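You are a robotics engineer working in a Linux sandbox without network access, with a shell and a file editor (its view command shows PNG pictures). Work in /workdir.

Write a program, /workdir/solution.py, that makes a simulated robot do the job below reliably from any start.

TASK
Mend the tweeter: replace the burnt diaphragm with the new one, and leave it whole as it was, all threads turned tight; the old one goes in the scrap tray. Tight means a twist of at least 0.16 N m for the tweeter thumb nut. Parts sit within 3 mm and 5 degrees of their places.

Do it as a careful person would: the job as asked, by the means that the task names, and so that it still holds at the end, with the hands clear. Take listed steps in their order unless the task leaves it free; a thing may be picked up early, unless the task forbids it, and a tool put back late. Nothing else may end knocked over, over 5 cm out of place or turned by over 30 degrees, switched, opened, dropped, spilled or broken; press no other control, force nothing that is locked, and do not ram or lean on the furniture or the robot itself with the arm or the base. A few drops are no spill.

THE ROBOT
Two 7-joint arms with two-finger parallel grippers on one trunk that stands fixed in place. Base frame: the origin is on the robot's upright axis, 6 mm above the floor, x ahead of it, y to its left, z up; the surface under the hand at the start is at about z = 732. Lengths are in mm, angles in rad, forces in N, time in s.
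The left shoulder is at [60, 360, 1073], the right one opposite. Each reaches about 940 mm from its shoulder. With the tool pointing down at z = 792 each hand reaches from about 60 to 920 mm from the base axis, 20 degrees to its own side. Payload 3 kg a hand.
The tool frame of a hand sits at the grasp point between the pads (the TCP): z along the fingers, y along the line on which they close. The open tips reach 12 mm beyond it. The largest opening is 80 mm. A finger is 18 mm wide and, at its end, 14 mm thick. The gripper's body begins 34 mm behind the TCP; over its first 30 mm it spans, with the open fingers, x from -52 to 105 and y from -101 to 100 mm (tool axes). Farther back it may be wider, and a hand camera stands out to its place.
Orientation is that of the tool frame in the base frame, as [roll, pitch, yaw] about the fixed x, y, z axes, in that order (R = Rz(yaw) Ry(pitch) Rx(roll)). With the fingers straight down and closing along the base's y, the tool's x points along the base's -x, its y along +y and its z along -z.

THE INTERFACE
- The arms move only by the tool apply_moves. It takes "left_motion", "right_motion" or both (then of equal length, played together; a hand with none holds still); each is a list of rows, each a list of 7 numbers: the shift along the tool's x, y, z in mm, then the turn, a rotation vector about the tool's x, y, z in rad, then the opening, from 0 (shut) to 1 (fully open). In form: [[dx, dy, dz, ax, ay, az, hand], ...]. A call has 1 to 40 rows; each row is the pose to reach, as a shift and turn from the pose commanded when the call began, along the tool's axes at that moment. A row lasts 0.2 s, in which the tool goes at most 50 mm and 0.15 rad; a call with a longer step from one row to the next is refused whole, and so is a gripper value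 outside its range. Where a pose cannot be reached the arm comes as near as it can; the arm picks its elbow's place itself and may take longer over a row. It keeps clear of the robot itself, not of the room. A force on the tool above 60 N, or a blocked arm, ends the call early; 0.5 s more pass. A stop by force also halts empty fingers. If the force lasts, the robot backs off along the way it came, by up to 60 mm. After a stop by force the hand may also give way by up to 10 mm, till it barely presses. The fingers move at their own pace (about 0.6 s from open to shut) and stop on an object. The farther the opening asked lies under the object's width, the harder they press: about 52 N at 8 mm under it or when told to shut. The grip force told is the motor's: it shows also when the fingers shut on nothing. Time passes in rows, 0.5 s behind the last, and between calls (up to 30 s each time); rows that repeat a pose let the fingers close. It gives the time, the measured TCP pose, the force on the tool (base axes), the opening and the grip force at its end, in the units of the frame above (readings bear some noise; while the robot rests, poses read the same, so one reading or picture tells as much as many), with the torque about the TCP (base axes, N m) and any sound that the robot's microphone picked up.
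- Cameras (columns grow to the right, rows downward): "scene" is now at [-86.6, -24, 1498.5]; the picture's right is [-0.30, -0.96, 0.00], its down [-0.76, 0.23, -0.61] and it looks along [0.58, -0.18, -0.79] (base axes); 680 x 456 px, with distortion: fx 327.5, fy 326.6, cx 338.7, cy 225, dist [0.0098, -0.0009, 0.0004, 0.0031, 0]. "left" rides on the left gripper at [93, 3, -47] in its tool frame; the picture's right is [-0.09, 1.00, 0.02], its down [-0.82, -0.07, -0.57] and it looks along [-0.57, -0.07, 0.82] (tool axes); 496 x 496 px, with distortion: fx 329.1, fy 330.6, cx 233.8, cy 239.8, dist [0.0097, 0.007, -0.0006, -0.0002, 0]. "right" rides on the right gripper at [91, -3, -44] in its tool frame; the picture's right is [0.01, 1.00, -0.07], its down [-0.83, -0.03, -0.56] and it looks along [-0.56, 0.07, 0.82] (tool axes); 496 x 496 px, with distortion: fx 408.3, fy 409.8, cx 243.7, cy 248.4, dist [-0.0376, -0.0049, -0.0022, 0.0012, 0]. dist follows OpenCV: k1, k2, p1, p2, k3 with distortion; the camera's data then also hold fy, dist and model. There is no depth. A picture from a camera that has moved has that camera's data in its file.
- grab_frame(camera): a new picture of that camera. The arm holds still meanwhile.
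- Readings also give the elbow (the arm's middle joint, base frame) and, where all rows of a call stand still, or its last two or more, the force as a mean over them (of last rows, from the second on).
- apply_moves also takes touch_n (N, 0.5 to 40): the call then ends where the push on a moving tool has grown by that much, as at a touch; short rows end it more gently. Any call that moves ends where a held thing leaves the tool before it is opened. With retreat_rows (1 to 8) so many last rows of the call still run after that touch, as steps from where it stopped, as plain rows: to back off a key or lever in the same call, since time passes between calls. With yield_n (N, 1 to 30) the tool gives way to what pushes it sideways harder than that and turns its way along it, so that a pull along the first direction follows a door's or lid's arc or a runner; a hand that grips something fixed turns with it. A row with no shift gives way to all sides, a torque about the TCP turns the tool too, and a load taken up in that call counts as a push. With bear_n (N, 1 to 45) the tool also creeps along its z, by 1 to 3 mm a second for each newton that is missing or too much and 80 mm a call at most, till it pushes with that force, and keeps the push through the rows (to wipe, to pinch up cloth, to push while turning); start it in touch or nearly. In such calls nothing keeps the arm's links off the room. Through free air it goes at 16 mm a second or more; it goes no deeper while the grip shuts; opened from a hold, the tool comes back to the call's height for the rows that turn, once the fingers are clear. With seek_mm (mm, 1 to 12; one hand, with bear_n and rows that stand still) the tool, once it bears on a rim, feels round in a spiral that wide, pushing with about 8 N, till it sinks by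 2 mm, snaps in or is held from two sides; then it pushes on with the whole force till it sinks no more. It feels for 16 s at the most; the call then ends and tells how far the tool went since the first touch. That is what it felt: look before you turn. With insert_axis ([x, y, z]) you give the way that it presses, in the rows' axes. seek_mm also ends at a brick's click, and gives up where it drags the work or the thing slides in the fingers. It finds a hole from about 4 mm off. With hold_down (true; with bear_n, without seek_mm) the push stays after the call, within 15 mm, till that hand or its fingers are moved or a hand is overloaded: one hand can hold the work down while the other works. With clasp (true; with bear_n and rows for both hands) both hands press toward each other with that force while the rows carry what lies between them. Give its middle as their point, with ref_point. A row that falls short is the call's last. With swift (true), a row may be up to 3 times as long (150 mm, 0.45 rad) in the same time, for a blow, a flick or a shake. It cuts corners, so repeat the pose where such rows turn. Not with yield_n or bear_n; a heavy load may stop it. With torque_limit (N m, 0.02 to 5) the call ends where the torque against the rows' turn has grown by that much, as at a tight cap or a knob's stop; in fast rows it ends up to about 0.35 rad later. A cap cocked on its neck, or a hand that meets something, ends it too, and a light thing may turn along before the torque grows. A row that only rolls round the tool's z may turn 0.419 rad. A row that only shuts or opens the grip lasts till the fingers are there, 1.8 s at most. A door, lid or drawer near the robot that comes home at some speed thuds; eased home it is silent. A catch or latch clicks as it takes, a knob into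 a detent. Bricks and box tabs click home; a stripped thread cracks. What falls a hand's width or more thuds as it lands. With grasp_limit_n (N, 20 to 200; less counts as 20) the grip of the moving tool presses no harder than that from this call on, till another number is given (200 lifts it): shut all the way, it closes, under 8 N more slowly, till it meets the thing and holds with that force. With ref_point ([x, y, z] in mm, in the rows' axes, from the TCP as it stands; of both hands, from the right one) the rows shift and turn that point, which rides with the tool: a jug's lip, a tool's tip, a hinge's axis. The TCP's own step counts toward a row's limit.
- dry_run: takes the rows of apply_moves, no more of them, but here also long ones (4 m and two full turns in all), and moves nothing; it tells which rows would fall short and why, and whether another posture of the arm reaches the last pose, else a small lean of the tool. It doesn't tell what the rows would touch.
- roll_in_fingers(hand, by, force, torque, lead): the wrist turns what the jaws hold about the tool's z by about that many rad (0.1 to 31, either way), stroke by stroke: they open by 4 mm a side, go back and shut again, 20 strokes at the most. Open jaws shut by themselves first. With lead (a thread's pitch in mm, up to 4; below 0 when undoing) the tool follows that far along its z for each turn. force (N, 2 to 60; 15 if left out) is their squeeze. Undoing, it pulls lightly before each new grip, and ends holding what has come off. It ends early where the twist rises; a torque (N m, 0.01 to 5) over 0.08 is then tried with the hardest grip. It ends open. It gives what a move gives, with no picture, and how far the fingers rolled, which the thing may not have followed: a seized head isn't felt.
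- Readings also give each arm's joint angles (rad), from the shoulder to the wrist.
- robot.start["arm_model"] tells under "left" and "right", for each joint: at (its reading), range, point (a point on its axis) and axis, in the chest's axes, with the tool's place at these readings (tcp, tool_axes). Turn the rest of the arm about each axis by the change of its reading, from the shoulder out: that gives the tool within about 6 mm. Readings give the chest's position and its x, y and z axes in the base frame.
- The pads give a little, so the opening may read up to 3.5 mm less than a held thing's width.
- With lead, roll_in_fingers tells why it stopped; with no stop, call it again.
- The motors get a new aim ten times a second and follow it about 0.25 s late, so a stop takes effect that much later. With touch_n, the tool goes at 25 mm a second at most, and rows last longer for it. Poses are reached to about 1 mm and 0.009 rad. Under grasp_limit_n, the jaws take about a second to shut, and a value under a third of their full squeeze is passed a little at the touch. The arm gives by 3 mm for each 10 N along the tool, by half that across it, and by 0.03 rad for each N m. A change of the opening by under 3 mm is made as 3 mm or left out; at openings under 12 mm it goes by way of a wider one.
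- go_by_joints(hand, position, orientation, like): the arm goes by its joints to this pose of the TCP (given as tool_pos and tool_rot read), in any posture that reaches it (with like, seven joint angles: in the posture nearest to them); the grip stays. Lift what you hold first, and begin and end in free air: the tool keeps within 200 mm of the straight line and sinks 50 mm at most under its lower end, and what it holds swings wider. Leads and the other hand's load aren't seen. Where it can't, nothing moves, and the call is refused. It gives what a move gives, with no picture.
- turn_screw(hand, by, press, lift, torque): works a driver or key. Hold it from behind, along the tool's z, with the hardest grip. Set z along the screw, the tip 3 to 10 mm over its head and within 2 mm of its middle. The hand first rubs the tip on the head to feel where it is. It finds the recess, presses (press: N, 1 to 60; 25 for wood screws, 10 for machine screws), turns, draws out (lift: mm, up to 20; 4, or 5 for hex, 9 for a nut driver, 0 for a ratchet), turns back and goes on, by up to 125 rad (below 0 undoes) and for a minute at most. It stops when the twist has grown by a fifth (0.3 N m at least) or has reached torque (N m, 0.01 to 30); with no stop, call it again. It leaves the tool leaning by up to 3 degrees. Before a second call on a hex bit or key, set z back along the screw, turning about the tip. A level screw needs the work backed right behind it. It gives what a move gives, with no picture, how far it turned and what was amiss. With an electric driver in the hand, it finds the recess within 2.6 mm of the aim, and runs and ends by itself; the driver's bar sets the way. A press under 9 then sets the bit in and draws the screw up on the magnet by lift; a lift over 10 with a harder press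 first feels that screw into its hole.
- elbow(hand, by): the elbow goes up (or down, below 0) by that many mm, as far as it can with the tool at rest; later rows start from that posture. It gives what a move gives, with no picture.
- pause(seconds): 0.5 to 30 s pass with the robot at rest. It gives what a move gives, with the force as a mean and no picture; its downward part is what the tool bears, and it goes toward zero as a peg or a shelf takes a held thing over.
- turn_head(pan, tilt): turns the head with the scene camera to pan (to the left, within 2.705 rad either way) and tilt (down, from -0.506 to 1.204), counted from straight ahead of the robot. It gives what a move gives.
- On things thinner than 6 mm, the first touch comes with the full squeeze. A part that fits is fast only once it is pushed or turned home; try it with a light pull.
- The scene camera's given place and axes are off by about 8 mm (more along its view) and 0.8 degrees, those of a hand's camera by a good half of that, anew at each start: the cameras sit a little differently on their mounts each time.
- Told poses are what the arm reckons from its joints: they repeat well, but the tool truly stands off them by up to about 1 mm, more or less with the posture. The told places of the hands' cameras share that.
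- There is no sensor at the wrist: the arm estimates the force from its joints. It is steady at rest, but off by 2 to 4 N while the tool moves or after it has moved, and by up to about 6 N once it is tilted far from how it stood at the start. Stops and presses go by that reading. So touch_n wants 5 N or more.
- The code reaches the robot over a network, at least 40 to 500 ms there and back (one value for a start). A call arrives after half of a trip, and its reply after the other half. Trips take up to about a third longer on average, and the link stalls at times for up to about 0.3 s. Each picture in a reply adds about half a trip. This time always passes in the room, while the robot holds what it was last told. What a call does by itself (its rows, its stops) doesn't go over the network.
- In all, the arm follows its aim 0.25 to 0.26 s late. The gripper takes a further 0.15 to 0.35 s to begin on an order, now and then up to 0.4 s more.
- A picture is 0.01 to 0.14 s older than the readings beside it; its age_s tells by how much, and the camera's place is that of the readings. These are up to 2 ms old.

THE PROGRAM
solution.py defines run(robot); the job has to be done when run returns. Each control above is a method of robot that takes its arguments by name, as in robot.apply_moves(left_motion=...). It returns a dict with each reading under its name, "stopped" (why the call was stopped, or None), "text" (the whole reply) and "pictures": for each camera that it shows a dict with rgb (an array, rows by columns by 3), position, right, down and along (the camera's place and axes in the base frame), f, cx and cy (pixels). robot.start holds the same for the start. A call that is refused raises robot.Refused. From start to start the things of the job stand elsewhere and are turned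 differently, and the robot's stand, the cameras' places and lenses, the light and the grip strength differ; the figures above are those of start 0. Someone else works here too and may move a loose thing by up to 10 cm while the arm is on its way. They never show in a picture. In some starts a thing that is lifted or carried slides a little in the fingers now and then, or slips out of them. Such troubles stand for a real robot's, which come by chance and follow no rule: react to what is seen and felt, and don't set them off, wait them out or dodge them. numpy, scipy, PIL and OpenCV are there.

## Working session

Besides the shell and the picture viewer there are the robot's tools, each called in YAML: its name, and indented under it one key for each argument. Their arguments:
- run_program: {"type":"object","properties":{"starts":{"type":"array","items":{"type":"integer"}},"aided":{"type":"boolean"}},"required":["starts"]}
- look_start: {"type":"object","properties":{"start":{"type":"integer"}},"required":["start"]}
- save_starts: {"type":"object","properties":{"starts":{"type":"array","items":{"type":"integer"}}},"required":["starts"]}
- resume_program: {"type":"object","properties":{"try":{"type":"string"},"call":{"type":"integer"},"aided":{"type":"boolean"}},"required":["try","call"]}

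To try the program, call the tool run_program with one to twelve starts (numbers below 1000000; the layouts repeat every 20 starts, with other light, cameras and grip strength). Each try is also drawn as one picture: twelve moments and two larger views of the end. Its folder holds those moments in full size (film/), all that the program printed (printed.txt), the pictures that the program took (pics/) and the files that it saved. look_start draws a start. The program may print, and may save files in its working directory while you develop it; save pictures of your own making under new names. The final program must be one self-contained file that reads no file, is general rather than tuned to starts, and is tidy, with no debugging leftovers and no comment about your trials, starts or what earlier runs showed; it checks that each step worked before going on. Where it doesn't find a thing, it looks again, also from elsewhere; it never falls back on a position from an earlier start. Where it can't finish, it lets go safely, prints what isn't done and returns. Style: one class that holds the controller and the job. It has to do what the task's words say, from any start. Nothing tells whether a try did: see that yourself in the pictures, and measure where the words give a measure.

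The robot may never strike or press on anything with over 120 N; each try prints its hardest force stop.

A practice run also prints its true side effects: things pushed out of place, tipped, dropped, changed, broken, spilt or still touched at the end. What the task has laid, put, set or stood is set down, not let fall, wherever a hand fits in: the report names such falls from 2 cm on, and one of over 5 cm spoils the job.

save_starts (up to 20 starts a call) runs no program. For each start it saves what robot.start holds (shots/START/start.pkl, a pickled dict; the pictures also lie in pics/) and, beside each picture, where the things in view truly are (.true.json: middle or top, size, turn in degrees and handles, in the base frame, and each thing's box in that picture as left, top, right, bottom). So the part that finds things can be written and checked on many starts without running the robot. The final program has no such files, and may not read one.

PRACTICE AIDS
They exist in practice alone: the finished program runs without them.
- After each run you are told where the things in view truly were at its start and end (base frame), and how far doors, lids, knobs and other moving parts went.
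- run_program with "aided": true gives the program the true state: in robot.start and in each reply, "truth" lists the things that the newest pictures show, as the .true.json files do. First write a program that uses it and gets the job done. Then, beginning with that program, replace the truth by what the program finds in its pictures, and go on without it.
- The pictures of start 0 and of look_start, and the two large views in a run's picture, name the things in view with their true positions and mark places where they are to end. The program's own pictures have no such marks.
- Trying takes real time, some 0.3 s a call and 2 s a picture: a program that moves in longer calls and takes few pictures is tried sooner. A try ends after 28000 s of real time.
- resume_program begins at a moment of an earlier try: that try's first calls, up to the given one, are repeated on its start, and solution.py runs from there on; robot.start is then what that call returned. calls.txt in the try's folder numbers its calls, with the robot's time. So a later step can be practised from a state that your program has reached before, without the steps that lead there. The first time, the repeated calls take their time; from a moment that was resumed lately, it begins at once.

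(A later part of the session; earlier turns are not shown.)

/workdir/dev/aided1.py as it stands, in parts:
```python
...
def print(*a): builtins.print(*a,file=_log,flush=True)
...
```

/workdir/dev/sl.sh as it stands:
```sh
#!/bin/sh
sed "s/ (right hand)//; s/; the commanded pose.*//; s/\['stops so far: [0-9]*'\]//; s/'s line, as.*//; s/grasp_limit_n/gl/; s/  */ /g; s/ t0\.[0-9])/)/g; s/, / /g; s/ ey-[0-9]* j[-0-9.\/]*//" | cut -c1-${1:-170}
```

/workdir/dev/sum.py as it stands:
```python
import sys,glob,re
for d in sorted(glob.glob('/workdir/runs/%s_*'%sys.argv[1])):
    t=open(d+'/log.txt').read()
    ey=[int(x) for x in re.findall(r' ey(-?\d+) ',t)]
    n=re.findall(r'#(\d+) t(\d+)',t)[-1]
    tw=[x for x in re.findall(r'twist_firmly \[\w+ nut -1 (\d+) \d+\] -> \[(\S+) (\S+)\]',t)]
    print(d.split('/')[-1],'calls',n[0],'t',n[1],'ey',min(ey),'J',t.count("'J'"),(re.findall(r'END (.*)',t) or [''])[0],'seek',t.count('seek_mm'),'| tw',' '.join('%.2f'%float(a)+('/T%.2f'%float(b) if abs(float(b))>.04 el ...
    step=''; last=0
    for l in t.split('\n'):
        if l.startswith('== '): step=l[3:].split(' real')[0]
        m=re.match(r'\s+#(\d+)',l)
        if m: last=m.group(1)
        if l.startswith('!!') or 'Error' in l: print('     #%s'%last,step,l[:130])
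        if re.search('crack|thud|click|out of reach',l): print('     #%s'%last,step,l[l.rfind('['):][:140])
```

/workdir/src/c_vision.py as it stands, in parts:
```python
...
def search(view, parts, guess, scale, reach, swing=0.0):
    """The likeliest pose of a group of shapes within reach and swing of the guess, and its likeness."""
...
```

run_program:
  starts: [60,62,63,67,69,70,71,72,73,74,76,77]
  aided: true

```text
start 60: the program ran to its end; ended at 830 s after 512 calls; force stops 1, the hardest at 60 N; side effects: none; picture: runs/013_start60/film.png
truly, at the start (base frame, mm): horn tweeter magnet middle [576.0, -28.0, 760.0], turned -132.0 degrees; throat cover middle [576.0, -28.0, 792.0], turned -132.0 degrees; new diaphragm middle [364.0, -278.0, 740.0], turned 142.0 degrees; tweeter thumb nut middle [607.0, 6.0, 791.0], turned -151.0 degrees; tweeter thumb nut middle [546.0, -63.0, 791.0], turned -149.0 degrees; scrap top [510.0, -276.0, 736.0], turned 33.0 degrees; scrap tray middle [510.0, -276.0, 743.0], turned 33.0 degrees; yellow plug middle [472.0, 194.0, 738.0], turned -95.0 degrees; yellow patch lead middle [401.0, 261.0, 735.0]; yellow plug middle [507.0, 289.0, 738.0], turned -102.0 degrees; level meter middle [633.0, 237.0, 759.0], turned -100.0 degrees; green plug middle [443.0, 342.0, 738.0], turned -112.0 degrees
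truly, at the end (base frame, mm): horn tweeter magnet middle [577.0, -28.0, 760.0], turned -132.0 degrees; throat cover middle [578.0, -28.0, 792.0], turned -131.0 degrees; new diaphragm middle [577.0, -28.0, 777.0], turned 141.0 degrees; tweeter thumb nut middle [608.0, 7.0, 790.0], turned 161.0 degrees; tweeter thumb nut middle [547.0, -62.0, 790.0], turned 170.0 degrees; burnt diaphragm middle [511.0, -276.0, 744.0], turned -107.0 degrees; scrap top [510.0, -276.0, 736.0], turned 33.0 degrees; leaflet middle [795.0, -40.0, 856.0], turned -91.0 degrees; yellow plug middle [472.0, 194.0, 738.0], turned -95.0 degrees; scrap tray middle [510.0, -276.0, 743.0], turned 33.0 degrees; level meter middle [633.0, 237.0, 759.0], turned -100.0 degrees; yellow plug middle [507.0, 289.0, 738.0], turned -102.0 degrees; green plug middle [443.0, 342.0, 738.0], turned -112.0 degrees; green patch lead middle [372.0, 399.0, 735.0]; green plug middle [476.0, 391.0, 738.0], turned -107.0 degrees; yellow patch lead middle [401.0, 261.0, 735.0]
The tweeter is mended.

start 62: the program ran to its end; ended at 1000 s after 468 calls; force stops 0; side effects: none; picture: runs/013_start62/film.png
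truly, at the start (base frame, mm): horn tweeter magnet middle [421.0, -80.0, 770.0], turned -41.0 degrees; throat cover middle [421.0, -80.0, 803.0], turned -41.0 degrees; new diaphragm middle [420.0, -264.0, 748.0], turned 72.0 degrees; tweeter thumb nut middle [384.0, -49.0, 801.0], turned -41.0 degrees; tweeter thumb nut middle [457.0, -112.0, 801.0], turned -41.0 degrees; scrap top [556.0, -256.0, 743.0], turned -130.0 degrees; scrap tray middle [556.0, -256.0, 750.0], turned -130.0 degrees; leaflet middle [773.0, -48.0, 867.0], turned -79.0 degrees; level meter middle [613.0, 261.0, 766.0], turned -77.0 degrees
truly, at the end (base frame, mm): horn tweeter magnet middle [419.0, -79.0, 770.0], turned -41.0 degrees; throat cover middle [420.0, -80.0, 803.0], turned -41.0 degrees; new diaphragm middle [419.0, -79.0, 787.0], turned 162.0 degrees; tweeter thumb nut middle [383.0, -48.0, 801.0], turned 70.0 degrees; tweeter thumb nut middle [456.0, -111.0, 801.0], turned 67.0 degrees; burnt diaphragm middle [556.0, -256.0, 752.0], turned -174.0 degrees; scrap top [556.0, -256.0, 743.0], turned -130.0 degrees; scrap tray middle [556.0, -256.0, 750.0], turned -130.0 degrees; yellow patch lead middle [413.0, 360.0, 746.0]; leaflet middle [773.0, -48.0, 867.0], turned -79.0 degrees; green patch lead middle [425.0, 343.0, 743.0]; orange plug middle [432.0, 463.0, 747.0], turned -67.0 degrees; green plug middle [489.0, 404.0, 746.0], turned -47.0 degrees; green plug middle [503.0, 398.0, 746.0], turned -46.0 degrees; yellow plug middle [497.0, 318.0, 747.0], turned -141.0 degrees; yellow plug middle [457.0, 271.0, 746.0], turned -156.0 degrees
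The tweeter is mended.

start 63: the program ran to its end; ended at 978 s after 517 calls; force stops 0; side effects: none; picture: runs/013_start63/film.png
truly, at the start (base frame, mm): horn tweeter magnet middle [384.0, -124.0, 767.0], turned -106.0 degrees; throat cover middle [384.0, -124.0, 796.0], turned -106.0 degrees; new diaphragm middle [541.0, -208.0, 749.0], turned 13.0 degrees; tweeter thumb nut middle [396.0, -84.0, 795.0], turned -163.0 degrees; tweeter thumb nut middle [373.0, -164.0, 795.0], turned 51.0 degrees; scrap top [519.0, -399.0, 745.0], turned 137.0 degrees; scrap tray middle [519.0, -399.0, 752.0], turned 137.0 degrees; level meter middle [669.0, 57.0, 766.0], turned -62.0 degrees; yellow plug middle [566.0, 81.0, 747.0], turned -64.0 degrees; leaflet middle [773.0, -300.0, 875.0], turned -107.0 degrees; yellow patch lead middle [463.0, 57.0, 744.0]; yellow plug middle [496.0, 149.0, 747.0], turned -27.0 degrees; green plug middle [579.0, 219.0, 747.0], turned -110.0 degrees
truly, at the end (base frame, mm): horn tweeter magnet middle [384.0, -126.0, 767.0], turned -106.0 degrees; throat cover middle [384.0, -126.0, 796.0], turned -105.0 degrees; new diaphragm middle [384.0, -126.0, 782.0], turned 36.0 degrees; tweeter thumb nut middle [396.0, -86.0, 794.0], turned 155.0 degrees; tweeter thumb nut middle [373.0, -166.0, 794.0], turned -83.0 degrees; burnt diaphragm middle [519.0, -398.0, 753.0], turned 179.0 degrees; scrap top [519.0, -399.0, 745.0], turned 137.0 degrees; yellow patch lead middle [463.0, 57.0, 744.0]; yellow plug middle [566.0, 81.0, 747.0], turned -64.0 degrees; yellow plug middle [496.0, 149.0, 747.0], turned -27.0 degrees; scrap tray middle [519.0, -399.0, 752.0], turned 137.0 degrees; level meter middle [669.0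, 57.0, 766.0], turned -62.0 degrees; blue plug middle [532.0, 471.0, 748.0], turned -71.0 degrees; orange plug middle [546.0, 313.0, 748.0], turned -56.0 degrees; green patch lead middle [498.0, 269.0, 744.0]; green plug middle [595.0, 296.0, 747.0], turned -81.0 degrees
The tweeter is mended.

start 67: the program ran to its end; ended at 390 s after 232 calls; force stops 0; side effects: none; picture: runs/013_start67/film.png
truly, at the start (base frame, mm): horn tweeter magnet middle [523.0, -145.0, 771.0], turned -123.0 degrees; throat cover middle [523.0, -145.0, 800.0], turned -123.0 degrees; new diaphragm middle [687.0, -74.0, 752.0], turned 129.0 degrees; tweeter thumb nut middle [546.0, -109.0, 798.0], turned -123.0 degrees; tweeter thumb nut middle [500.0, -180.0, 798.0], turned 51.0 degrees; scrap top [708.0, -277.0, 748.0], turned -145.0 degrees; yellow patch lead middle [525.0, 134.0, 748.0]; yellow plug middle [590.0, 186.0, 752.0], turned -40.0 degrees; scrap tray middle [708.0, -277.0, 755.0], turned -145.0 degrees; yellow plug middle [618.0, 161.0, 751.0], turned -78.0 degrees; green patch lead middle [529.0, 269.0, 748.0]; green plug middle [617.0, 244.0, 751.0], turned -89.0 degrees; green plug middle [624.0, 271.0, 751.0], turned -102.0 degrees
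truly, at the end (base frame, mm): horn tweeter magnet middle [523.0, -145.0, 771.0], turned -122.0 degrees; throat cover middle [523.0, -144.0, 800.0], turned -122.0 degrees; new diaphragm middle [699.0, -72.0, 752.0], turned 127.0 degrees; tweeter thumb nut middle [621.0, 50.0, 753.0], turned 115.0 degrees; tweeter thumb nut middle [501.0, -181.0, 798.0], turned 52.0 degrees; burnt diaphragm middle [523.0, -144.0, 786.0], turned -121.0 degrees; scrap top [708.0, -277.0, 748.0], turned -145.0 degrees; orange plug middle [580.0, 370.0, 752.0], turned -66.0 degrees; green patch lead middle [529.0, 269.0, 748.0]; scrap tray middle [708.0, -277.0, 755.0], turned -145.0 degrees; yellow patch lead middle [525.0, 134.0, 748.0]; blue plug middle [576.0, 525.0, 752.0], turned -57.0 degrees; yellow plug middle [618.0, 161.0, 751.0], turned -78.0 degrees; green plug middle [624.0, 271.0, 751.0], turned -102.0 degrees; green plug middle [617.0, 244.0, 751.0], turned -89.0 degrees; red patch lead middle [515.0, 606.0, 748.0]
Gave up, as the first nut could not be measured. Not done: take off the first nut, take off the second nut, take off the cover, scrap the old diaphragm, put on the new diaphragm, put on the cover, screw the first nut tight, screw the second nut tight, check the tweeter.

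start 69: the program ran to its end; ended at 714 s after 437 calls; force stops 0; side effects: none; picture: runs/013_start69/film.png
truly, at the start (base frame, mm): horn tweeter magnet middle [428.0, -190.0, 759.0], turned -84.0 degrees; throat cover middle [428.0, -190.0, 790.0], turned -84.0 degrees; new diaphragm middle [521.0, -19.0, 738.0], turned -40.0 degrees; tweeter thumb nut middle [423.0, -145.0, 788.0], turned -84.0 degrees; tweeter thumb nut middle [433.0, -235.0, 789.0], turned -143.0 degrees; burnt diaphragm middle [428.0, -190.0, 775.0], turned -84.0 degrees; scrap top [579.0, -180.0, 734.0], turned 110.0 degrees; scrap tray middle [579.0, -180.0, 742.0], turned 110.0 degrees; yellow plug middle [422.0, 250.0, 737.0], turned -150.0 degrees; leaflet middle [811.0, -132.0, 869.0], turned -88.0 degrees; level meter middle [636.0, 280.0, 757.0], turned -77.0 degrees; yellow plug middle [511.0, 303.0, 737.0], turned -130.0 degrees
truly, at the end (base frame, mm): horn tweeter magnet middle [429.0, -190.0, 759.0], turned -85.0 degrees; throat cover middle [430.0, -191.0, 790.0], turned -85.0 degrees; new diaphragm middle [429.0, -190.0, 775.0], turned -46.0 degrees; tweeter thumb nut middle [425.0, -144.0, 788.0], turned -79.0 degrees; tweeter thumb nut middle [433.0, -235.0, 788.0], turned -33.0 degrees; burnt diaphragm middle [583.0, -182.0, 743.0], turned -114.0 degrees; scrap top [580.0, -180.0, 734.0], turned 110.0 degrees; scrap tray middle [580.0, -180.0, 742.0], turned 110.0 degrees; green plug middle [438.0, 389.0, 737.0], turned -88.0 degrees; yellow patch lead middle [402.0, 340.0, 734.0]; green patch lead middle [358.0, 357.0, 733.0]; orange plug middle [431.0, 460.0, 738.0], turned -61.0 degrees; green plug middle [460.0, 321.0, 737.0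], turned -103.0 degrees; leaflet middle [811.0, -132.0, 869.0], turned -88.0 degrees; yellow plug middle [422.0, 250.0, 737.0], turned -150.0 degrees; yellow plug middle [511.0, 303.0, 737.0], turned -130.0 degrees
The tweeter is mended.

start 70: the program ran to its end; ended at 865 s after 461 calls; force stops 0; side effects: none; picture: runs/013_start70/film.png
truly, at the start (base frame, mm): horn tweeter magnet middle [695.0, -65.0, 771.0], turned -113.0 degrees; throat cover middle [695.0, -65.0, 804.0], turned -113.0 degrees; new diaphragm middle [568.0, -108.0, 750.0], turned -10.0 degrees; tweeter thumb nut middle [714.0, -21.0, 802.0], turned 113.0 degrees; tweeter thumb nut middle [676.0, -108.0, 802.0], turned -113.0 degrees; burnt diaphragm middle [695.0, -65.0, 788.0], turned -113.0 degrees; scrap top [548.0, -376.0, 746.0], turned 116.0 degrees; scrap tray middle [548.0, -376.0, 753.0], turned 116.0 degrees; yellow plug middle [618.0, 178.0, 749.0], turned -105.0 degrees; yellow plug middle [597.0, 257.0, 749.0], turned -97.0 degrees; level meter middle [801.0, 196.0, 770.0], turned -134.0 degrees; yellow patch lead middle [515.0, 226.0, 745.0]; green plug middle [662.0, 312.0, 749.0], turned -91.0 degrees; green patch lead middle [568.0, 341.0, 745.0]; green plug middle [663.0, 368.0, 749.0], turned -91.0 degrees; dummy load middle [783.0, 401.0, 770.0], turned -91.0 degrees
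truly, at the end (base frame, mm): horn tweeter magnet middle [695.0, -61.0, 771.0], turned -115.0 degrees; throat cover middle [696.0, -61.0, 804.0], turned -115.0 degrees; new diaphragm middle [695.0, -61.0, 788.0], turned 10.0 degrees; tweeter thumb nut middle [715.0, -18.0, 802.0], turned 123.0 degrees; tweeter thumb nut middle [675.0, -104.0, 802.0], turned 131.0 degrees; burnt diaphragm middle [548.0, -376.0, 754.0], turned 162.0 degrees; scrap top [548.0, -376.0, 746.0], turned 116.0 degrees; leaflet middle [958.0, -108.0, 882.0], turned -88.0 degrees; yellow plug middle [618.0, 178.0, 749.0], turned -105.0 degrees; level meter middle [801.0, 196.0, 770.0], turned -134.0 degrees; yellow plug middle [597.0, 257.0, 749.0], turned -97.0 degrees; yellow patch lead middle [515.0, 226.0, 745.0]; scrap tray middle [548.0, -376.0, 753.0], turned 116.0 degrees; green patch lead middle [568.0, 341.0, 745.0]; orange plug middle [608.0, 427.0, 750.0], turned -78.0 degrees; green plug middle [662.0, 312.0, 749.0], turned -91.0 degrees
The tweeter is mended.

start 71: the program ran to its end; ended at 574 s after 374 calls; force stops 0; side effects: none; picture: runs/013_start71/film.png
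truly, at the start (base frame, mm): horn tweeter magnet middle [572.0, -91.0, 775.0], turned -107.0 degrees; throat cover middle [572.0, -91.0, 807.0], turned -107.0 degrees; new diaphragm middle [452.0, -388.0, 755.0], turned -163.0 degrees; tweeter thumb nut middle [585.0, -47.0, 805.0], turned -107.0 degrees; tweeter thumb nut middle [559.0, -135.0, 805.0], turned -107.0 degrees; scrap top [638.0, -284.0, 751.0], turned -85.0 degrees; yellow patch lead middle [506.0, 174.0, 750.0]; yellow plug middle [592.0, 111.0, 753.0], turned -107.0 degrees; green patch lead middle [486.0, 281.0, 750.0]; yellow plug middle [600.0, 216.0, 753.0], turned -96.0 degrees; level meter middle [695.0, 133.0, 773.0], turned -108.0 degrees; green plug middle [588.0, 293.0, 753.0], turned -58.0 degrees; scrap tray middle [638.0, -284.0, 757.0], turned -85.0 degrees; green plug middle [555.0, 327.0, 753.0], turned -89.0 degrees; orange plug middle [530.0, 381.0, 754.0], turned -53.0 degrees
truly, at the end (base frame, mm): horn tweeter magnet middle [572.0, -90.0, 775.0], turned -106.0 degrees; throat cover middle [572.0, -90.0, 807.0], turned -106.0 degrees; new diaphragm middle [452.0, -388.0, 755.0], turned -163.0 degrees; tweeter thumb nut middle [504.0, -267.0, 762.0], turned -120.0 degrees; tweeter thumb nut middle [559.0, -134.0, 810.0], turned -53.0 degrees; burnt diaphragm middle [572.0, -90.0, 791.0], turned -106.0 degrees; scrap top [638.0, -284.0, 751.0], turned -85.0 degrees; orange plug middle [530.0, 381.0, 754.0], turned -53.0 degrees; yellow plug middle [592.0, 111.0, 753.0], turned -107.0 degrees; green patch lead middle [486.0, 281.0, 750.0]; blue plug middle [515.0, 486.0, 754.0], turned -86.0 degrees; green plug middle [555.0, 327.0, 753.0], turned -89.0 degrees; level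 meter middle [695.0, 133.0, 773.0], turned -108.0 degrees; yellow patch lead middle [506.0, 174.0, 750.0]; green plug middle [588.0, 293.0, 753.0], turned -58.0 degrees; yellow plug middle [600.0, 216.0, 753.0], turned -96.0 degrees
Gave up, as the second nut could not be measured. Not done: take off the second nut, take off the cover, scrap the old diaphragm, put on the new diaphragm, put on the cover, screw the first nut tight, screw the second nut tight, check the tweeter.

start 72: the program ran to its end; ended at 809 s after 464 calls; force stops 0; side effects: none; picture: runs/013_start72/film.png
truly, at the start (base frame, mm): horn tweeter magnet middle [526.0, -47.0, 763.0], turned -67.0 degrees; throat cover middle [526.0, -47.0, 794.0], turned -67.0 degrees; new diaphragm middle [382.0, -96.0, 743.0], turned -1.0 degrees; tweeter thumb nut middle [509.0, -6.0, 793.0], turned 130.0 degrees; tweeter thumb nut middle [543.0, -88.0, 792.0], turned 131.0 degrees; burnt diaphragm middle [526.0, -47.0, 779.0], turned -67.0 degrees; scrap top [543.0, -210.0, 739.0], turned -135.0 degrees; scrap tray middle [543.0, -210.0, 746.0], turned -135.0 degrees; level meter middle [650.0, 224.0, 763.0], turned -123.0 degrees; yellow plug middle [472.0, 251.0, 742.0], turned -90.0 degrees; yellow plug middle [485.0, 303.0, 742.0], turned -94.0 degrees; green plug middle [486.0, 330.0, 742.0], turned -85.0 degrees; green plug middle [489.0, 354.0, 742.0], turned -101.0 degrees; yellow patch lead middle [385.0, 283.0, 739.0]; leaflet middle [857.0, -98.0, 878.0], turned -84.0 degrees; dummy load middle [597.0, 432.0, 763.0], turned -85.0 degrees
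truly, at the end (base frame, mm): horn tweeter magnet middle [526.0, -46.0, 763.0], turned -67.0 degrees; throat cover middle [525.0, -46.0, 794.0], turned -67.0 degrees; new diaphragm middle [526.0, -45.0, 779.0], turned 39.0 degrees; tweeter thumb nut middle [508.0, -5.0, 792.0], turned 174.0 degrees; tweeter thumb nut middle [543.0, -86.0, 792.0], turned 99.0 degrees; burnt diaphragm middle [542.0, -210.0, 747.0], turned -91.0 degrees; scrap top [543.0, -210.0, 739.0], turned -135.0 degrees; scrap tray middle [543.0, -210.0, 746.0], turned -135.0 degrees; level meter middle [650.0, 224.0, 763.0], turned -123.0 degrees; leaflet middle [857.0, -98.0, 878.0], turned -84.0 degrees; yellow plug middle [472.0, 251.0, 742.0], turned -90.0 degrees; green patch lead middle [395.0, 346.0, 739.0]; green plug middle [489.0, 354.0, 742.0], turned -101.0 degrees; green plug middle [486.0, 330.0, 742.0], turned -85.0 degrees; orange plug middle [473.0, 466.0, 743.0], turned -78.0 degrees; yellow patch lead middle [385.0, 283.0, 739.0]
The tweeter is mended.

start 73: the program ran to its end; ended at 364 s after 198 calls; force stops 0; side effects: hd burnt was dropped, not set down; picture: runs/013_start73/film.png
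truly, at the start (base frame, mm): horn tweeter magnet middle [539.0, -63.0, 759.0], turned -107.0 degrees; throat cover middle [539.0, -63.0, 788.0], turned -107.0 degrees; new diaphragm middle [586.0, -425.0, 740.0], turned 174.0 degrees; tweeter thumb nut middle [551.0, -22.0, 786.0], turned -107.0 degrees; tweeter thumb nut middle [527.0, -104.0, 786.0], turned -107.0 degrees; burnt diaphragm middle [539.0, -63.0, 774.0], turned -107.0 degrees; scrap top [689.0, -193.0, 736.0], turned -105.0 degrees; yellow patch lead middle [516.0, 184.0, 735.0]; yellow plug middle [609.0, 154.0, 739.0], turned -86.0 degrees; yellow plug middle [605.0, 232.0, 739.0], turned -82.0 degrees; level meter middle [729.0, 169.0, 758.0], turned -107.0 degrees; green plug middle [605.0, 281.0, 739.0], turned -91.0 degrees; green patch lead middle [514.0, 311.0, 735.0]; green plug middle [606.0, 337.0, 739.0], turned -91.0 degrees; scrap tray middle [689.0, -193.0, 743.0], turned -105.0 degrees; orange plug middle [567.0, 399.0, 740.0], turned -65.0 degrees
truly, at the end (base frame, mm): horn tweeter magnet middle [537.0, -65.0, 759.0], turned -105.0 degrees; throat cover middle [519.0, -250.0, 754.0], turned -106.0 degrees; new diaphragm middle [586.0, -425.0, 740.0], turned 174.0 degrees; tweeter thumb nut middle [728.0, -67.0, 747.0], turned -123.0 degrees; tweeter thumb nut middle [690.0, 3.0, 747.0], turned -102.0 degrees; burnt diaphragm middle [709.0, -195.0, 744.0], turned -79.0 degrees; scrap top [689.0, -193.0, 736.0], turned -105.0 degrees; scrap tray middle [689.0, -193.0, 743.0], turned -105.0 degrees; leaflet middle [934.0, -208.0, 865.0], turned -88.0 degrees; level meter middle [729.0, 169.0, 758.0], turned -107.0 degrees; green patch lead middle [514.0, 311.0, 735.0];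 yellow plug middle [609.0, 154.0, 739.0], turned -86.0 degrees; orange plug middle [567.0, 399.0, 740.0], turned -65.0 degrees; green plug middle [606.0, 337.0, 739.0], turned -91.0 degrees; green plug middle [605.0, 281.0, 739.0], turned -91.0 degrees; yellow patch lead middle [516.0, 184.0, 735.0]
Gave up, as the old diaphragm is no longer where it was. Not done: scrap the old diaphragm, put on the new diaphragm, put on the cover, screw the first nut tight, screw the second nut tight, check the tweeter.

start 74: the program ran to its end; ended at 792 s after 474 calls; force stops 0; side effects: none; picture: runs/013_start74/film.png
truly, at the start (base frame, mm): horn tweeter magnet middle [632.0, -250.0, 762.0], turned -116.0 degrees; throat cover middle [632.0, -250.0, 794.0], turned -116.0 degrees; new diaphragm middle [539.0, -429.0, 741.0], turned -132.0 degrees; tweeter thumb nut middle [653.0, -208.0, 794.0], turned -17.0 degrees; tweeter thumb nut middle [612.0, -291.0, 793.0], turned 153.0 degrees; scrap top [697.0, -385.0, 737.0], turned -82.0 degrees; yellow patch lead middle [577.0, 89.0, 736.0]; yellow plug middle [665.0, 40.0, 739.0], turned -89.0 degrees; yellow plug middle [665.0, 158.0, 739.0], turned -67.0 degrees; green plug middle [681.0, 213.0, 739.0], turned -85.0 degrees; level meter middle [824.0, 67.0, 757.0], turned -62.0 degrees; green patch lead middle [608.0, 261.0, 736.0]; green plug middle [710.0, 268.0, 739.0], turned -101.0 degrees; orange plug middle [684.0, 300.0, 740.0], turned -73.0 degrees
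truly, at the end (base frame, mm): horn tweeter magnet middle [632.0, -252.0, 762.0], turned -117.0 degrees; throat cover middle [632.0, -253.0, 794.0], turned -117.0 degrees; new diaphragm middle [633.0, -252.0, 778.0], turned -95.0 degrees; tweeter thumb nut middle [653.0, -211.0, 792.0], turned 45.0 degrees; tweeter thumb nut middle [610.0, -293.0, 792.0], turned 65.0 degrees; burnt diaphragm middle [697.0, -385.0, 745.0], turned -127.0 degrees; scrap top [697.0, -385.0, 737.0], turned -82.0 degrees; scrap tray middle [697.0, -385.0, 744.0], turned -82.0 degrees; leaflet middle [938.0, -272.0, 866.0], turned -86.0 degrees; yellow plug middle [665.0, 40.0, 739.0], turned -89.0 degrees; yellow patch lead middle [577.0, 89.0, 736.0]; level meter middle [824.0, 67.0, 757.0], turned -62.0 degrees; green patch lead middle [608.0, 261.0, 736.0]; yellow plug middle [665.0, 158.0, 739.0], turned -67.0 degrees
The tweeter is mended.

start 76: the program ran to its end; ended at 857 s after 489 calls; force stops 0; side effects: none; picture: runs/013_start76/film.png
truly, at the start (base frame, mm): horn tweeter magnet middle [685.0, -35.0, 766.0], turned -130.0 degrees; throat cover middle [685.0, -35.0, 798.0], turned -130.0 degrees; new diaphragm middle [555.0, -246.0, 745.0], turned 14.0 degrees; tweeter thumb nut middle [715.0, 1.0, 797.0], turned -39.0 degrees; tweeter thumb nut middle [655.0, -70.0, 796.0], turned -130.0 degrees; scrap top [676.0, -356.0, 741.0], turned -143.0 degrees; yellow patch lead middle [630.0, 170.0, 740.0]; scrap tray middle [676.0, -356.0, 748.0], turned -143.0 degrees; green patch lead middle [605.0, 306.0, 740.0]; green plug middle [704.0, 264.0, 744.0], turned -95.0 degrees; yellow plug middle [723.0, 198.0, 744.0], turned -92.0 degrees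; yellow plug middle [723.0, 125.0, 744.0], turned -100.0 degrees; green plug middle [688.0, 373.0, 744.0], turned -71.0 degrees; level meter middle [837.0, 159.0, 764.0], turned -78.0 degrees; orange plug middle [656.0, 432.0, 745.0], turned -145.0 degrees; dummy load middle [810.0, 357.0, 764.0], turned -93.0 degrees
truly, at the end (base frame, mm): horn tweeter magnet middle [684.0, -31.0, 766.0], turned -134.0 degrees; throat cover middle [685.0, -30.0, 798.0], turned -134.0 degrees; new diaphragm middle [684.0, -30.0, 783.0], turned 13.0 degrees; tweeter thumb nut middle [716.0, 3.0, 796.0], turned -91.0 degrees; tweeter thumb nut middle [651.0, -64.0, 796.0], turned 22.0 degrees; burnt diaphragm middle [677.0, -357.0, 749.0], turned 167.0 degrees; scrap top [676.0, -356.0, 741.0], turned -143.0 degrees; yellow plug middle [723.0, 125.0, 744.0], turned -100.0 degrees; yellow patch lead middle [630.0, 170.0, 740.0]; level meter middle [837.0, 159.0, 764.0], turned -78.0 degrees; yellow plug middle [723.0, 198.0, 744.0], turned -92.0 degrees; leaflet middle [909.0, -224.0, 877.0], turned -91.0 degrees; green plug middle [704.0, 264.0, 744.0], turned -95.0 degrees; scrap tray middle [676.0, -356.0, 748.0], turned -143.0 degrees; green patch lead middle [605.0, 306.0, 740.0]; dummy load middle [810.0, 357.0, 764.0], turned -93.0 degrees
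The tweeter is mended.

start 77: the program ran to its end; ended at 988 s after 496 calls; force stops 0; side effects: none; picture: runs/013_start77/film.png
truly, at the start (base frame, mm): horn tweeter magnet middle [731.0, -113.0, 761.0], turned -74.0 degrees; throat cover middle [731.0, -113.0, 790.0], turned -74.0 degrees; new diaphragm middle [541.0, -164.0, 742.0], turned 70.0 degrees; tweeter thumb nut middle [719.0, -73.0, 788.0], turned -74.0 degrees; tweeter thumb nut middle [742.0, -153.0, 790.0], turned -107.0 degrees; scrap top [553.0, -311.0, 739.0], turned 97.0 degrees; yellow patch lead middle [489.0, 178.0, 738.0]; yellow plug middle [584.0, 187.0, 742.0], turned -73.0 degrees; yellow plug middle [573.0, 222.0, 742.0], turned -70.0 degrees; scrap tray middle [553.0, -311.0, 745.0], turned 97.0 degrees; level meter middle [719.0, 209.0, 762.0], turned -98.0 degrees; green patch lead middle [483.0, 314.0, 738.0]; green plug middle [571.0, 331.0, 742.0], turned -45.0 degrees; green plug middle [559.0, 381.0, 742.0], turned -66.0 degrees; dummy load middle [682.0, 401.0, 762.0], turned -84.0 degrees; orange plug middle [564.0, 442.0, 743.0], turned -87.0 degrees
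truly, at the end (base frame, mm): horn tweeter magnet middle [731.0, -111.0, 761.0], turned -74.0 degrees; throat cover middle [731.0, -111.0, 790.0], turned -75.0 degrees; new diaphragm middle [732.0, -112.0, 776.0], turned 119.0 degrees; tweeter thumb nut middle [720.0, -71.0, 788.0], turned 138.0 degrees; tweeter thumb nut middle [742.0, -152.0, 788.0], turned -85.0 degrees; burnt diaphragm middle [552.0, -313.0, 746.0], turned -129.0 degrees; scrap top [553.0, -311.0, 739.0], turned 97.0 degrees; leaflet middle [933.0, -133.0, 860.0], turned -86.0 degrees; scrap tray middle [553.0, -311.0, 745.0], turned 97.0 degrees; level meter middle [719.0, 209.0, 762.0], turned -98.0 degrees; yellow plug middle [584.0, 187.0, 742.0], turned -73.0 degrees; green patch lead middle [483.0, 314.0, 738.0]; green plug middle [559.0, 381.0, 742.0], turned -66.0 degrees; orange plug middle [564.0, 442.0, 743.0], turned -87.0 degrees; yellow plug middle [573.0, 222.0, 742.0], turned -70.0 degrees; green plug middle [571.0, 331.0, 742.0], turned -45.0 degrees
The tweeter is mended.
```

```bash
cd /workdir && python dev/sum.py 013
```

```text
013_start60 calls 511 t 830 ey -360 J 10 real 1421 cpu 53 seek 0 | tw 0.01 -0.01 0.14 0.46 0.15 0.06 -0.03 0.17 0.10 0.09 0.35
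     #201 take [cover] !! SETBACK the cover slipped from the fingers
013_start62 calls 467 t 1000 ey -375 J 8 real 1526 cpu 48 seek 0 | tw -0.11 0.04 0.05 0.01 0.32 -0.15 -0.09 0.22 0.07 0.29
013_start63 calls 516 t 977 ey -397 J 11 real 1643 cpu 56 seek 0 | tw -0.00 -0.03 0.15 0.26 0.03 -0.01 0.14 0.01 0.09 -0.06 0.03 0.09 0.03 0.35
013_start67 calls 231 t 389 ey -361 J 2 real 478 cpu 23 seek 0 | tw 
     #63 unscrew [first nut] ['heard: thud', 'stopped in row 5 (right hand): the held thing left the tool; the commanded pose is now the measured one']
     #63 unscrew [first nut] !! SETBACK the arm was stopped: stopped in row 5 (right hand): the held thing left the tool; the commanded pose is now the measure
     #64 take [first nut] !! SETBACK the first nut slipped from the fingers
     #112 hunt [first nut] !! SETBACK the first nut could not be measured
     #152 hunt [first nut] !! SETBACK the first nut could not be measured
     #192 hunt [first nut] !! SETBACK the first nut could not be measured
     #232 hunt [first nut] !! SETBACK the first nut could not be measured
013_start69 calls 436 t 714 ey -420 J 6 real 1051 cpu 44 seek 0 | tw 0.06 -0.00 -0.00 0.06 0.20 0.43 0.07 0.03 0.09 0.29
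013_start70 calls 460 t 864 ey -361 J 2 real 1306 cpu 48 seek 0 | tw 0.01 0.02 -0.02 0.06 0.23 -0.00 0.01 0.02 0.05 0.01 0.02 0.52
013_start71 calls 373 t 574 ey -363 J 9 real 640 cpu 27 seek 0 | tw 
     #103 unscrew [second nut] !! SETBACK the second nut slipped from the fingers
     #171 hunt [second nut] !! SETBACK the second nut could not be measured
     #215 hunt [second nut] !! SETBACK the second nut could not be measured
     #259 hunt [second nut] !! SETBACK the second nut could not be measured
     #317 hunt [second nut] !! SETBACK the second nut could not be measured
     #374 hunt [second nut] !! SETBACK the second nut could not be measured
013_start72 calls 463 t 809 ey -352 J 4 real 1243 cpu 47 seek 0 | tw -0.01 -0.00 -0.01 -0.01 -0.00 0.34 0.02 0.03 -0.02 0.21 0.37
013_start73 calls 198 t 364 ey -362 J 5 real 516 cpu 23 seek 0 | tw 
     #156 take [old diaphragm] ['heard: thud', 'stopped in row 2 (right hand): the held thing left the tool; the commanded pose is now the measured one']
     #156 take [old diaphragm] !! SETBACK the arm was stopped: stopped in row 2 (right hand): the held thing left the tool; the commanded pose is now the measure
     #157 take [old diaphragm] !! SETBACK the old diaphragm slipped from the fingers
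     #172 hunt [old diaphragm] !! SETBACK the old diaphragm is no longer where it was
     #180 take [old diaphragm] !! SETBACK the old diaphragm is no longer where it was
     #188 take [old diaphragm] !! SETBACK the old diaphragm is no longer where it was
     #196 take [old diaphragm] !! SETBACK the old diaphragm is no longer where it was
013_start74 calls 473 t 792 ey -378 J 4 real 1243 cpu 49 seek 0 | tw -0.05 -0.01 -0.00 0.26 -0.01 0.02 -0.01 -0.02 0.05 0.03 0.31
013_start76 calls 488 t 857 ey -360 J 4 real 1361 cpu 51 seek 0 | tw -0.00 -0.04 0.04 -0.00 0.04 0.20/T0.04 0.38 -0.05 0.01 0.02 0.02 -0.03 0.17 0.24
013_start77 calls 495 t 987 ey -354 J 2 real 1676 cpu 53 seek 0 | tw -0.01 0.01 -0.01 -0.04 0.10 0.17 0.29 0.06 -0.01 -0.01 0.17 0.31
```

```bash
cd /workdir && cat > dev/seg.sh <<'E'
#!/bin/sh
# seg.sh run first last [width]
awk -v a=$2 -v b=$3 '/^    #[0-9]+/{n=substr($1,2)+0} n>=a&&n<=b' /workdir/runs/$1/log.txt | grep -v " pic right" | /workdir/dev/sl.sh ${4:-150}
E
chmod +x dev/seg.sh; dev/seg.sh 013_start60 196 216; echo; dev/seg.sh 013_start71 97 107; echo; dev/seg.sh 013_start67 60 65;  echo; dev/seg.sh 013_start73 152 173 | grep -v "^ #1[56][0-9] t[0-9]* [0-9] ("
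```

```text
 #196 t366 5 (428.7 -140.4 801.4 y138.2) F [0.8 -1.9 1.5] Mz 0.21 g 49.6 0.0 ['stops so far: 1 the hardest at 60 N']
 > see_loose [cover] -> (428.7 -141.2 731.2 y48.5) 
 #198 t368 7 {'touch_n': 8} (428.2 -141.4 770.8 y138.4) F [1.2 -0.7 2.1] Mz 0.1 g 49.6 0.2 ['stops so far: 1 the hardest at 60 N']
 #199 t370 2 {'gl': 45} (428.1 -141.5 770.9 y138.4) F [0.5 -1.6 2.0] Mz 0.14 g 36.0 49.8 ['stops so far: 1 the hardest at 60 N']
 TRUE cov[428 -142 732 y-131 t0]
 TRUE cov[428 -142 731 y-131 t0]
 #201 t372 5 (428.6 -141.0 857.4 y138.4) F [1.5 -2.0 0.6] Mz -0.04 g 24.5 0.1 stopped in row 5: the held thing left the tool
 TRUE cov[437 -139 731 y-129 t0]
!! SETBACK the cover slipped from the fingers
 #202 t374 2 (428.6 -141.0 857.5 y138.4) F [1.5 -1.8 0.7] Mz -0.03 g 33.7 0.0 ['stops so far: 1 the hardest at 60 N']
== put_on [cover] real 557
== take [cover] real 557
== hunt [cover] real 557
 #203 t374 2 (428.1 -141.0 892.3 y138.4) F [0.6 -1.2 0.0] Mz -0.11 g 50.7 0.0 ['stops so far: 1 the hardest at 60 N']
 #204 t376 5 (435.0 -180.5 936.8 y103.8 t3.7) F [1.3 -1.1 0.6] Mz -0.11 g 50.7 0.2 ['stops so far: 1 the hardest at 60 N']
 #205 t378 5 (442.5 -220.5 982.1 y68.9 t7.4) F [-0.2 -2.5 1.4] Mz 0.04 g 50.7 0.0 ['stops so far: 1 the hardest at 60 N']
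 #206 t379 5 (449.9 -260.1 1027.1 y34.3 t10.7) F [0.1 -1.4 1.5] Mz -0.14 g 50.7 0.1 ['stops so far: 1 the hardest at 60 N']
 #207 t381 5 (456.8 -299.5 1071.6 y-0.1 t14.3) F [0.3 -0.7 0.5] Mz -0.13 g 50.7 0.1 ['stops so far: 1 the hardest at 60 N']
 #209 t382 4 (457.1 -168.7 1070.3 y0.0 t14.3) F [0.2 -1.4 0.4] Mz 0.05 g 50.7 0.1 ['stops so far: 1 the hardest at 60 N']
 #211 t384 4 (456.9 -19.1 1071.9 y-0.0 t14.3) F [0.5 -0.9 0.1] Mz 0.07 g 50.7 0.1 ['stops so far: 1 the hardest at 60 N']
 #212 t385 0 {'J': 1} (456.8 -19.7 1070.8 y-0.0 t14.3) F [0.9 -1.5 0.9] Mz 0.07 g 50.7 0.0 ['stops so far: 1 the hardest at 60 N']
 > see_loose [cover] -> (435.8 -139.3 731.2 y51.1) 
 #214 t387 5 (451.3 -49.2 1026.6 y35.4 t10.7) F [-0.5 -0.7 0.2] Mz 0.04 g 50.7 0.0 ['stops so far: 1 the hardest at 60 N']
 #215 t388 0 {'J': 1} (451.9 -49.7 1025.5 y35.3 t10.7) F [-0.4 -0.5 1.0] Mz 0.0 g 50.7 0.0 ['stops so far: 1 the hardest at 60 N']
 #216 t390 5 (445.9 -79.2 981.1 y70.7 t7.1) F [0.4 -1.6 0.7] Mz 0.24 g 50.7 0.1 ['stops so far: 1 the hardest at 60 N']

 #97 t257 31 {'gl': 40} (558.9 -133.5 826.0 y119.9) F [-1.6 -0.5 2.1] Mz -0.11 g 21.1 36.4 
 TRUE nut[504 -267 747 y-120 t0] [559 -134 795 y-44 t0]
 > tw (571.9 -90.9 783.6 y74.4) 0.73 cov(-0.0 0.1 0.0)0.80 sec(0.0 -0.0 5.5)0.94
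 > watch_nut [second nut] -> 0.006 RISE 5.52
 #99 t259 2 (558.9 -133.8 829.2 y119.7) F [-1.1 -0.9 -1.3] Mz 0.0 g 21.1 35.3 
 TRUE nut[504 -267 747 y-120 t0] [559 -134 798 y-44 t0]
 > tw (571.8 -90.8 783.6 y74.4) 0.66 cov(-0.0 0.1 0.0)0.77 sec(0.0 -0.0 8.6)0.97
 > watch_nut [second nut] -> 0.000 RISE 8.61
 #102 t261 7 (559.9 -134.0 846.7 y119.5) F [0.7 -1.5 0.7] Mz 0.04 g 21.1 35.3 
 TRUE nut[504 -267 747 y-120 t0] [560 -134 816 y-45 t0]
 #103 t263 4 (559.7 -134.1 908.5 y119.5) F [-0.4 -0.3 0.0] Mz -0.2 g 12.0 0.1 stopped in row 4: the held thing left the tool
 TRUE nut[504 -267 747 y-120 t0] [559 -134 795 y-53 t0]
!! SETBACK the second nut slipped from the fingers
 #104 t264 2 (559.5 -134.0 908.8 y119.5) F [-0.6 -0.6 0.0] Mz -0.21 g 20.6 0.1 
== take_off [second nut] real 414
== take [second nut] real 414
== hunt [second nut] real 414
 #105 t266 5 (551.9 -182.6 960.9 y84.2 t4.6) F [1.9 -3.4 1.8] Mz -0.17 g 35.5 0.1 
 #106 t267 0 {'J': 1} (551.6 -182.3 961.2 y84.4 t4.6) F [1.2 -2.6 1.6] Mz -0.11 g 35.5 0.1 
 #107 t269 5 (543.3 -231.9 1014.3 y48.8 t8.6) F [1.0 -0.8 0.0] Mz -0.2 g 35.5 0.1 

 #61 t166 7 (545.9 -108.7 837.4 y104.0) F [0.6 0.1 -0.7] Mz 0.03 g 19.2 37.0 
 TRUE nut[546 -109 809 y-62 t0] [501 -181 784 y52 t0]
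 #62 t168 4 (545.7 -109.6 902.6 y104.0) F [0.6 0.0 -1.4] Mz -0.11 g 19.2 37.0 
 TRUE nut[546 -110 874 y-62 t0] [501 -181 784 y52 t0]
 > lift [first nut] -> None {name:first nut gap:19.200 scale:1.017 pose:(0.1 0.1 -28.3 y-104.0)}
 > free_place [first nut] -> [ 756. -136.] 
 #63 t170 5 (641.2 -121.4 902.9 y66.8) F [0.0 -0.6 0.3] Mz -0.07 g 13.5 0.1 stopped in row 5: the held thing left the tool
 TRUE new[699 -72 744 y127 t0] nut[629 9 740 y-44 t83] [501 -181 784 y52 t0]
!! SETBACK the arm was stopped: stopped in row 5: the held thing left the tool
== take_off [first nut] real 298
== take [first nut] real 298
 > free_place [first nut] -> [ 756. -136.] 
 #64 t172 5 (736.6 -133.6 903.1 y29.6) F [-0.3 0.9 0.5] Mz 0.05 g 0.0 48.0 
 TRUE nut[621 50 738 y115 t78] [501 -181 784 y52 t0]
!! SETBACK the first nut slipped from the fingers
 #65 t174 2 (736.3 -133.6 902.8 y29.8) F [-0.2 0.8 0.5] Mz 0.01 g 9.9 0.0 
== take_off [first nut] real 301
== take [first nut] real 301
== hunt [first nut] real 301

 TRUE old[538 -65 874 y-106 t0]
 > lift [old diaphragm] -> None {name:old diaphragm gap:49.800 scale:1.023 pose:(0.4 -0.8 -17.6 y0.0)}
 TRUE old[656 -130 873 y-142 t0]
 TRUE old[727 -170 874 y-159 t1]
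 > see_held [] -> None {name:old diaphragm gap:49.800 scale:1.023 pose:(0.5 -0.4 -18.7 y0.0)}
 > see_loose [tray] -> (688.5 -193.4 733.8 y74.7) 
 TRUE old[730 -203 728 y-81 t135] tray[688 -193 732 y-105 t0]
!! SETBACK the arm was stopped: stopped in row 2: the held thing left the tool
== scrap [old diaphragm] real 481
== take [old diaphragm] real 481
 TRUE old[710 -195 733 y-79 t173] tray[689 -193 732 y-105 t0]
!! SETBACK the old diaphragm slipped from the fingers
 TRUE old[709 -195 736 y-79 t179]
== scrap [old diaphragm] real 482
== take [old diaphragm] real 482
== hunt [old diaphragm] real 482
 TRUE old[709 -195 736 y-79 t180]
 > see_loose [old diaphragm] -> (710.4 -195.0 733.8 y0.0) 
 > see_loose [old diaphragm] -> (710.8 -193.6 733.8 y0.0) 
 #170 t339 5 (710.4 -193.6 799.1 y48.8) F [-0.8 -0.4 -0.4] Mz -0.26 g 64.0 0.0 
 #171 t340 1 (710.7 -194.0 780.2 y48.8) F [0.7 -0.8 0.0] Mz -0.07 g 64.0 0.1 
 > see_loose [old diaphragm] -> (716.5 -187.8 733.8 y0.0) 
!! SETBACK the old diaphragm is no longer where it was
== scrap [old diaphragm] real 496
== take [old diaphragm] real 496
 #173 t342 5 (710.4 -194.1 873.8 y48.8) F [0.5 0.2 -0.5] Mz -0.16 g 64.0 0.1 
```

```bash
cd /workdir && cat > dev/tw.py <<'E'
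import sys,re,glob
# per firm twist: readings, and how far the nut lagged behind the fingers
for d in sorted(glob.glob('/workdir/runs/%s*'%sys.argv[1])):
    mag=nut=None; rows=[]; out=[]
    for l in open(d+'/log.txt'):
        m=re.match(r'\s+#(\d+) t(\d+) (\d+) (\{.*?\})? ?\((\S+) (\S+) (\S+) y(\S+) t\S+ F \[(.*?)\] Mz (\S+) g (\S+) (\S+)',l)
        if m:
            if m.group(4) and 'grasp' in m.group(4): rows=[]
            rows.append([m.groups(),mag,nut])
        if 'TRUE' in l:
            m=re.search(r'mag\[(\S+) (\S+) \S+ y(\S+)',l)
            if m: mag=list(map(int,m.groups()))
            m=re.search(r'nut((\[[^]]*\] ?)+)',l)
            if m: nut=[list(map(int,x)) for x in re.findall(r'\[(\S+) (\S+) \S+ y(\S+)',m.group(1))]
            if rows: rows[-1][1:3]=mag,nut
        if l.startswith('== screw_on'): out.append('\n   ')
        m=re.search(r'twist_firmly \[\w+ nut -1 .*-> \[(\S+) (\S+)\]',l)
        if m:
            ang=lambda r:min(r[2],key=lambda n:abs(n[0]-float(r[0][4]))+abs(n[1]-float(r[0][5])))[2]
            w=lambda a:(a+180)%360-180
            h=w(float(rows[0][0][7])-float(rows[-1][0][7])); n=w(ang(rows[0])-ang(rows[-1]))
            out.append('%.0f/%.0f:%.2f'%(n,h,float(m.group(1))))
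    if out: print(d[-7:],*out)
E
python dev/tw.py 013
```

```text
start60 
    90/92:0.01 90/92:-0.01 54/57:0.14 12/46:0.46 
    90/92:0.15 91/92:0.06 90/92:-0.03 89/91:0.17 68/69:0.10 83/92:0.09 88/92:0.35
start62 
    89/91:-0.11 89/92:0.04 91/92:0.05 90/92:0.01 42/46:0.32 
    90/92:-0.15 90/92:-0.09 32/34:0.22 6/12:0.07 0/12:0.29
start63 
    91/92:-0.00 91/92:-0.03 58/69:0.15 1/12:0.26 
    92/92:0.03 92/92:-0.01 93/92:0.14 90/92:0.01 89/92:0.09 91/92:-0.06 67/69:0.03 57/57:0.09 19/23:0.03 11/12:0.35
start69 
    91/92:0.06 91/91:-0.00 91/91:-0.00 91/92:0.06 18/23:0.20 9/12:0.43 
    92/92:0.07 11/12:0.03 92/92:0.09 92/92:0.29
start70 
    34/34:0.01 92/92:0.02 92/92:-0.02 92/92:0.06 34/34:0.23 
    91/92:-0.00 91/92:0.01 11/11:0.02 46/46:0.05 91/91:0.01 92/92:0.02 34/34:0.52
start72 
    92/92:-0.01 91/92:-0.00 91/92:-0.01 92/92:-0.01 91/92:-0.00 43/46:0.34 
    92/92:0.02 91/92:0.03 92/92:-0.02 23/23:0.21 9/12:0.37
start74 
    91/92:-0.05 91/92:-0.01 34/34:-0.00 92/92:0.26 
    91/92:-0.01 91/92:0.02 90/91:-0.01 90/91:-0.02 91/92:0.05 12/12:0.03 40/57:0.31
start76 
    91/92:-0.00 91/92:-0.04 91/91:0.04 91/92:-0.00 22/23:0.04 22/23:0.20 1/11:0.38 
    91/92:-0.05 23/23:0.01 91/91:0.02 91/92:0.02 92/92:-0.03 92/92:0.17 10/12:0.24
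start77 
    91/92:-0.01 90/92:0.01 90/92:-0.01 90/92:-0.04 90/92:0.10 89/92:0.17 11/23:0.29 
    90/92:0.06 90/92:-0.01 90/91:-0.01 90/92:0.17 25/34:0.31
```

```bash
cd /workdir && n=$(grep -m1 "the hardest at 60" runs/013_start60/log.txt | sed -E 's/ *#([0-9]+).*/\1/'); dev/seg.sh 013_start60 $((n-8)) $((n+2)) 170; for s in 69 63; do grep -E "^    #[0-9]+ t" runs/013_start$s/log.txt | grep -E -B2 "ey-(39|4)" | sed -E 's/^ +#([0-9]+) t[0-9]+ ([0-9]+) (\{[^}]*\})? ?\(([-0-9]+)\.[0-9] ([-0-9]+)\.[0-9] ([-0-9]+)\.[0-9] y([-0-9]+)\.[0-9] t([0-9]+).*ey([-0-9]+) j([-0-9.\/]+).*/\1 r\2:\4,\5,\6 y\7 t\8 e\9/' | head -12 | tr '\n' '|'; echo; done; grep -h "feel_down\|sits_well" runs/013_*/log.txt | awk '{printf "%s ",$NF}' | sed 's/\([0-9]\.[0-9]\)[0-9]*/\1/g'
```

```text
 #59 t143 7 (606.1 5.6 833.3 y94.2) F [0.4 -1.3 0.6] Mz -0.17 g 21.4 37.2 
 TRUE nut[606 6 802 y-127 t0] [546 -62 776 y-149 t0]
 #60 t144 3 (606.3 6.0 891.8 y94.2) F [0.2 -1.0 -0.2] Mz 0.03 g 21.4 37.3 
 TRUE nut[606 6 861 y-127 t0] [546 -62 776 y-149 t0]
 > lift [first nut] -> None {name:first nut gap:21.400 scale:1.103 pose:(0.1 -0.0 -31.3 y-94.2)}
 > free_place [first nut] -> [412. 68.] 
 #61 t146 5 (468.1 50.5 891.8 y87.1) F [1.1 -0.8 0.1] Mz 0.09 g 21.4 37.0 
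 TRUE nut[468 51 861 y-134 t0] [546 -62 776 y-149 t0]
 #62 t147 2 (412.9 67.9 892.2 y84.7) F [0.0 -1.1 -0.1] Mz 0.11 g 21.4 37.1 
 TRUE nut[413 68 861 y-137 t0] [546 -62 776 y-149 t0]
 > see_held [] -> None {name:first nut gap:21.400 scale:1.103 pose:(0.1 -0.0 -31.3 y-94.2)}
== set_down [(412.0 68.0 762.5 y84.9)] real 276
 #64 t148 1 (411.7 68.6 892.2 y84.8) F [-1.3 -1.7 0.0] Mz 0.08 g 21.4 37.9 
 TRUE nut[412 69 861 y-137 t0] [546 -62 776 y-149 t0]
 #65 t149 5 (411.6 68.0 807.4 y84.8) F [0.1 -0.1 0.4] Mz 0.2 g 21.4 37.1 
 TRUE nut[412 68 776 y-137 t0] [546 -62 776 y-149 t0]
 #66 t151 8 {'touch_n': 8} (411.8 68.2 767.6 y84.8) F [0.3 -1.7 1.1] Mz 0.19 g 21.4 36.9 
 TRUE nut[412 68 737 y-137 t0] [546 -62 776 y-149 t0]
 #67 t153 11 {'touch_n': 8} (412.1 67.6 762.6 y85.3) F [-0.1 -1.3 0.9] Mz 0.14 g 21.4 37.7 stopped in row 7: the force on the tool passed its limit at 60 N (the readings 
 TRUE nut[412 68 731 y-136 t0] [546 -62 776 y-149 t0]
 > feel_down [8] -> 0.076 
 #68 t154 2 (412.1 67.6 762.5 y85.3) F [-0.4 -1.3 0.3] Mz 0.12 g 30.3 0.1 ['stops so far: 1 the hardest at 60 N']
 #69 t156 5 (412.3 67.8 855.0 y85.2) F [-0.3 -0.5 1.5] Mz -0.05 g 30.3 0.2 ['stops so far: 1 the hardest at 60 N']
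8 r4:444,61,1074 y-0 t14 e-265|10 r5:399,-63,1037 y0 t7 e-349|11 r5:353,-187,999 y0 t0 e-420|
7 r4:464,-104,1075 y-0 t14 e-324|8 r0:464,-104,1075 y0 t14 e-332|10 r5:345,-124,1012 y-0 t2 e-397|
0.0 -2.0 -0.5 -0.8 -1.0 True -0.4 True 7.4 7.1 True -0.4 0.5 0.0 -0.0 0.8 True 0.4 True 9.1 9.3 True -0.5 -2.2 -1.3 0.0 -0.5 True 0.0 True 5.4 6.3 True 0.0 -0.0 0.1 0.4 0.5 True 0.8 True 7.4 6.8 True 0.0 -1.4 -0.1 0.0 0.6 True 0.8 True 7.0 5.9 True -0.8 -1.3 -1.4 -1.1 -0.9 0.9 True -0.2 True 7.3 6.6 True -0.1 -1.6 -0.6 -0.9 -0.6 -1.4 0.1 0.6 True 0.1 True 8.4 7.8 True 0.0 -1.1 -0.3 0.0 0.6 True 0.4 True 6.7 6.8 True -0.4 -0.1 -0.1 -1.2 0.3 True -0.5 True 6.8 6.2 True 
```

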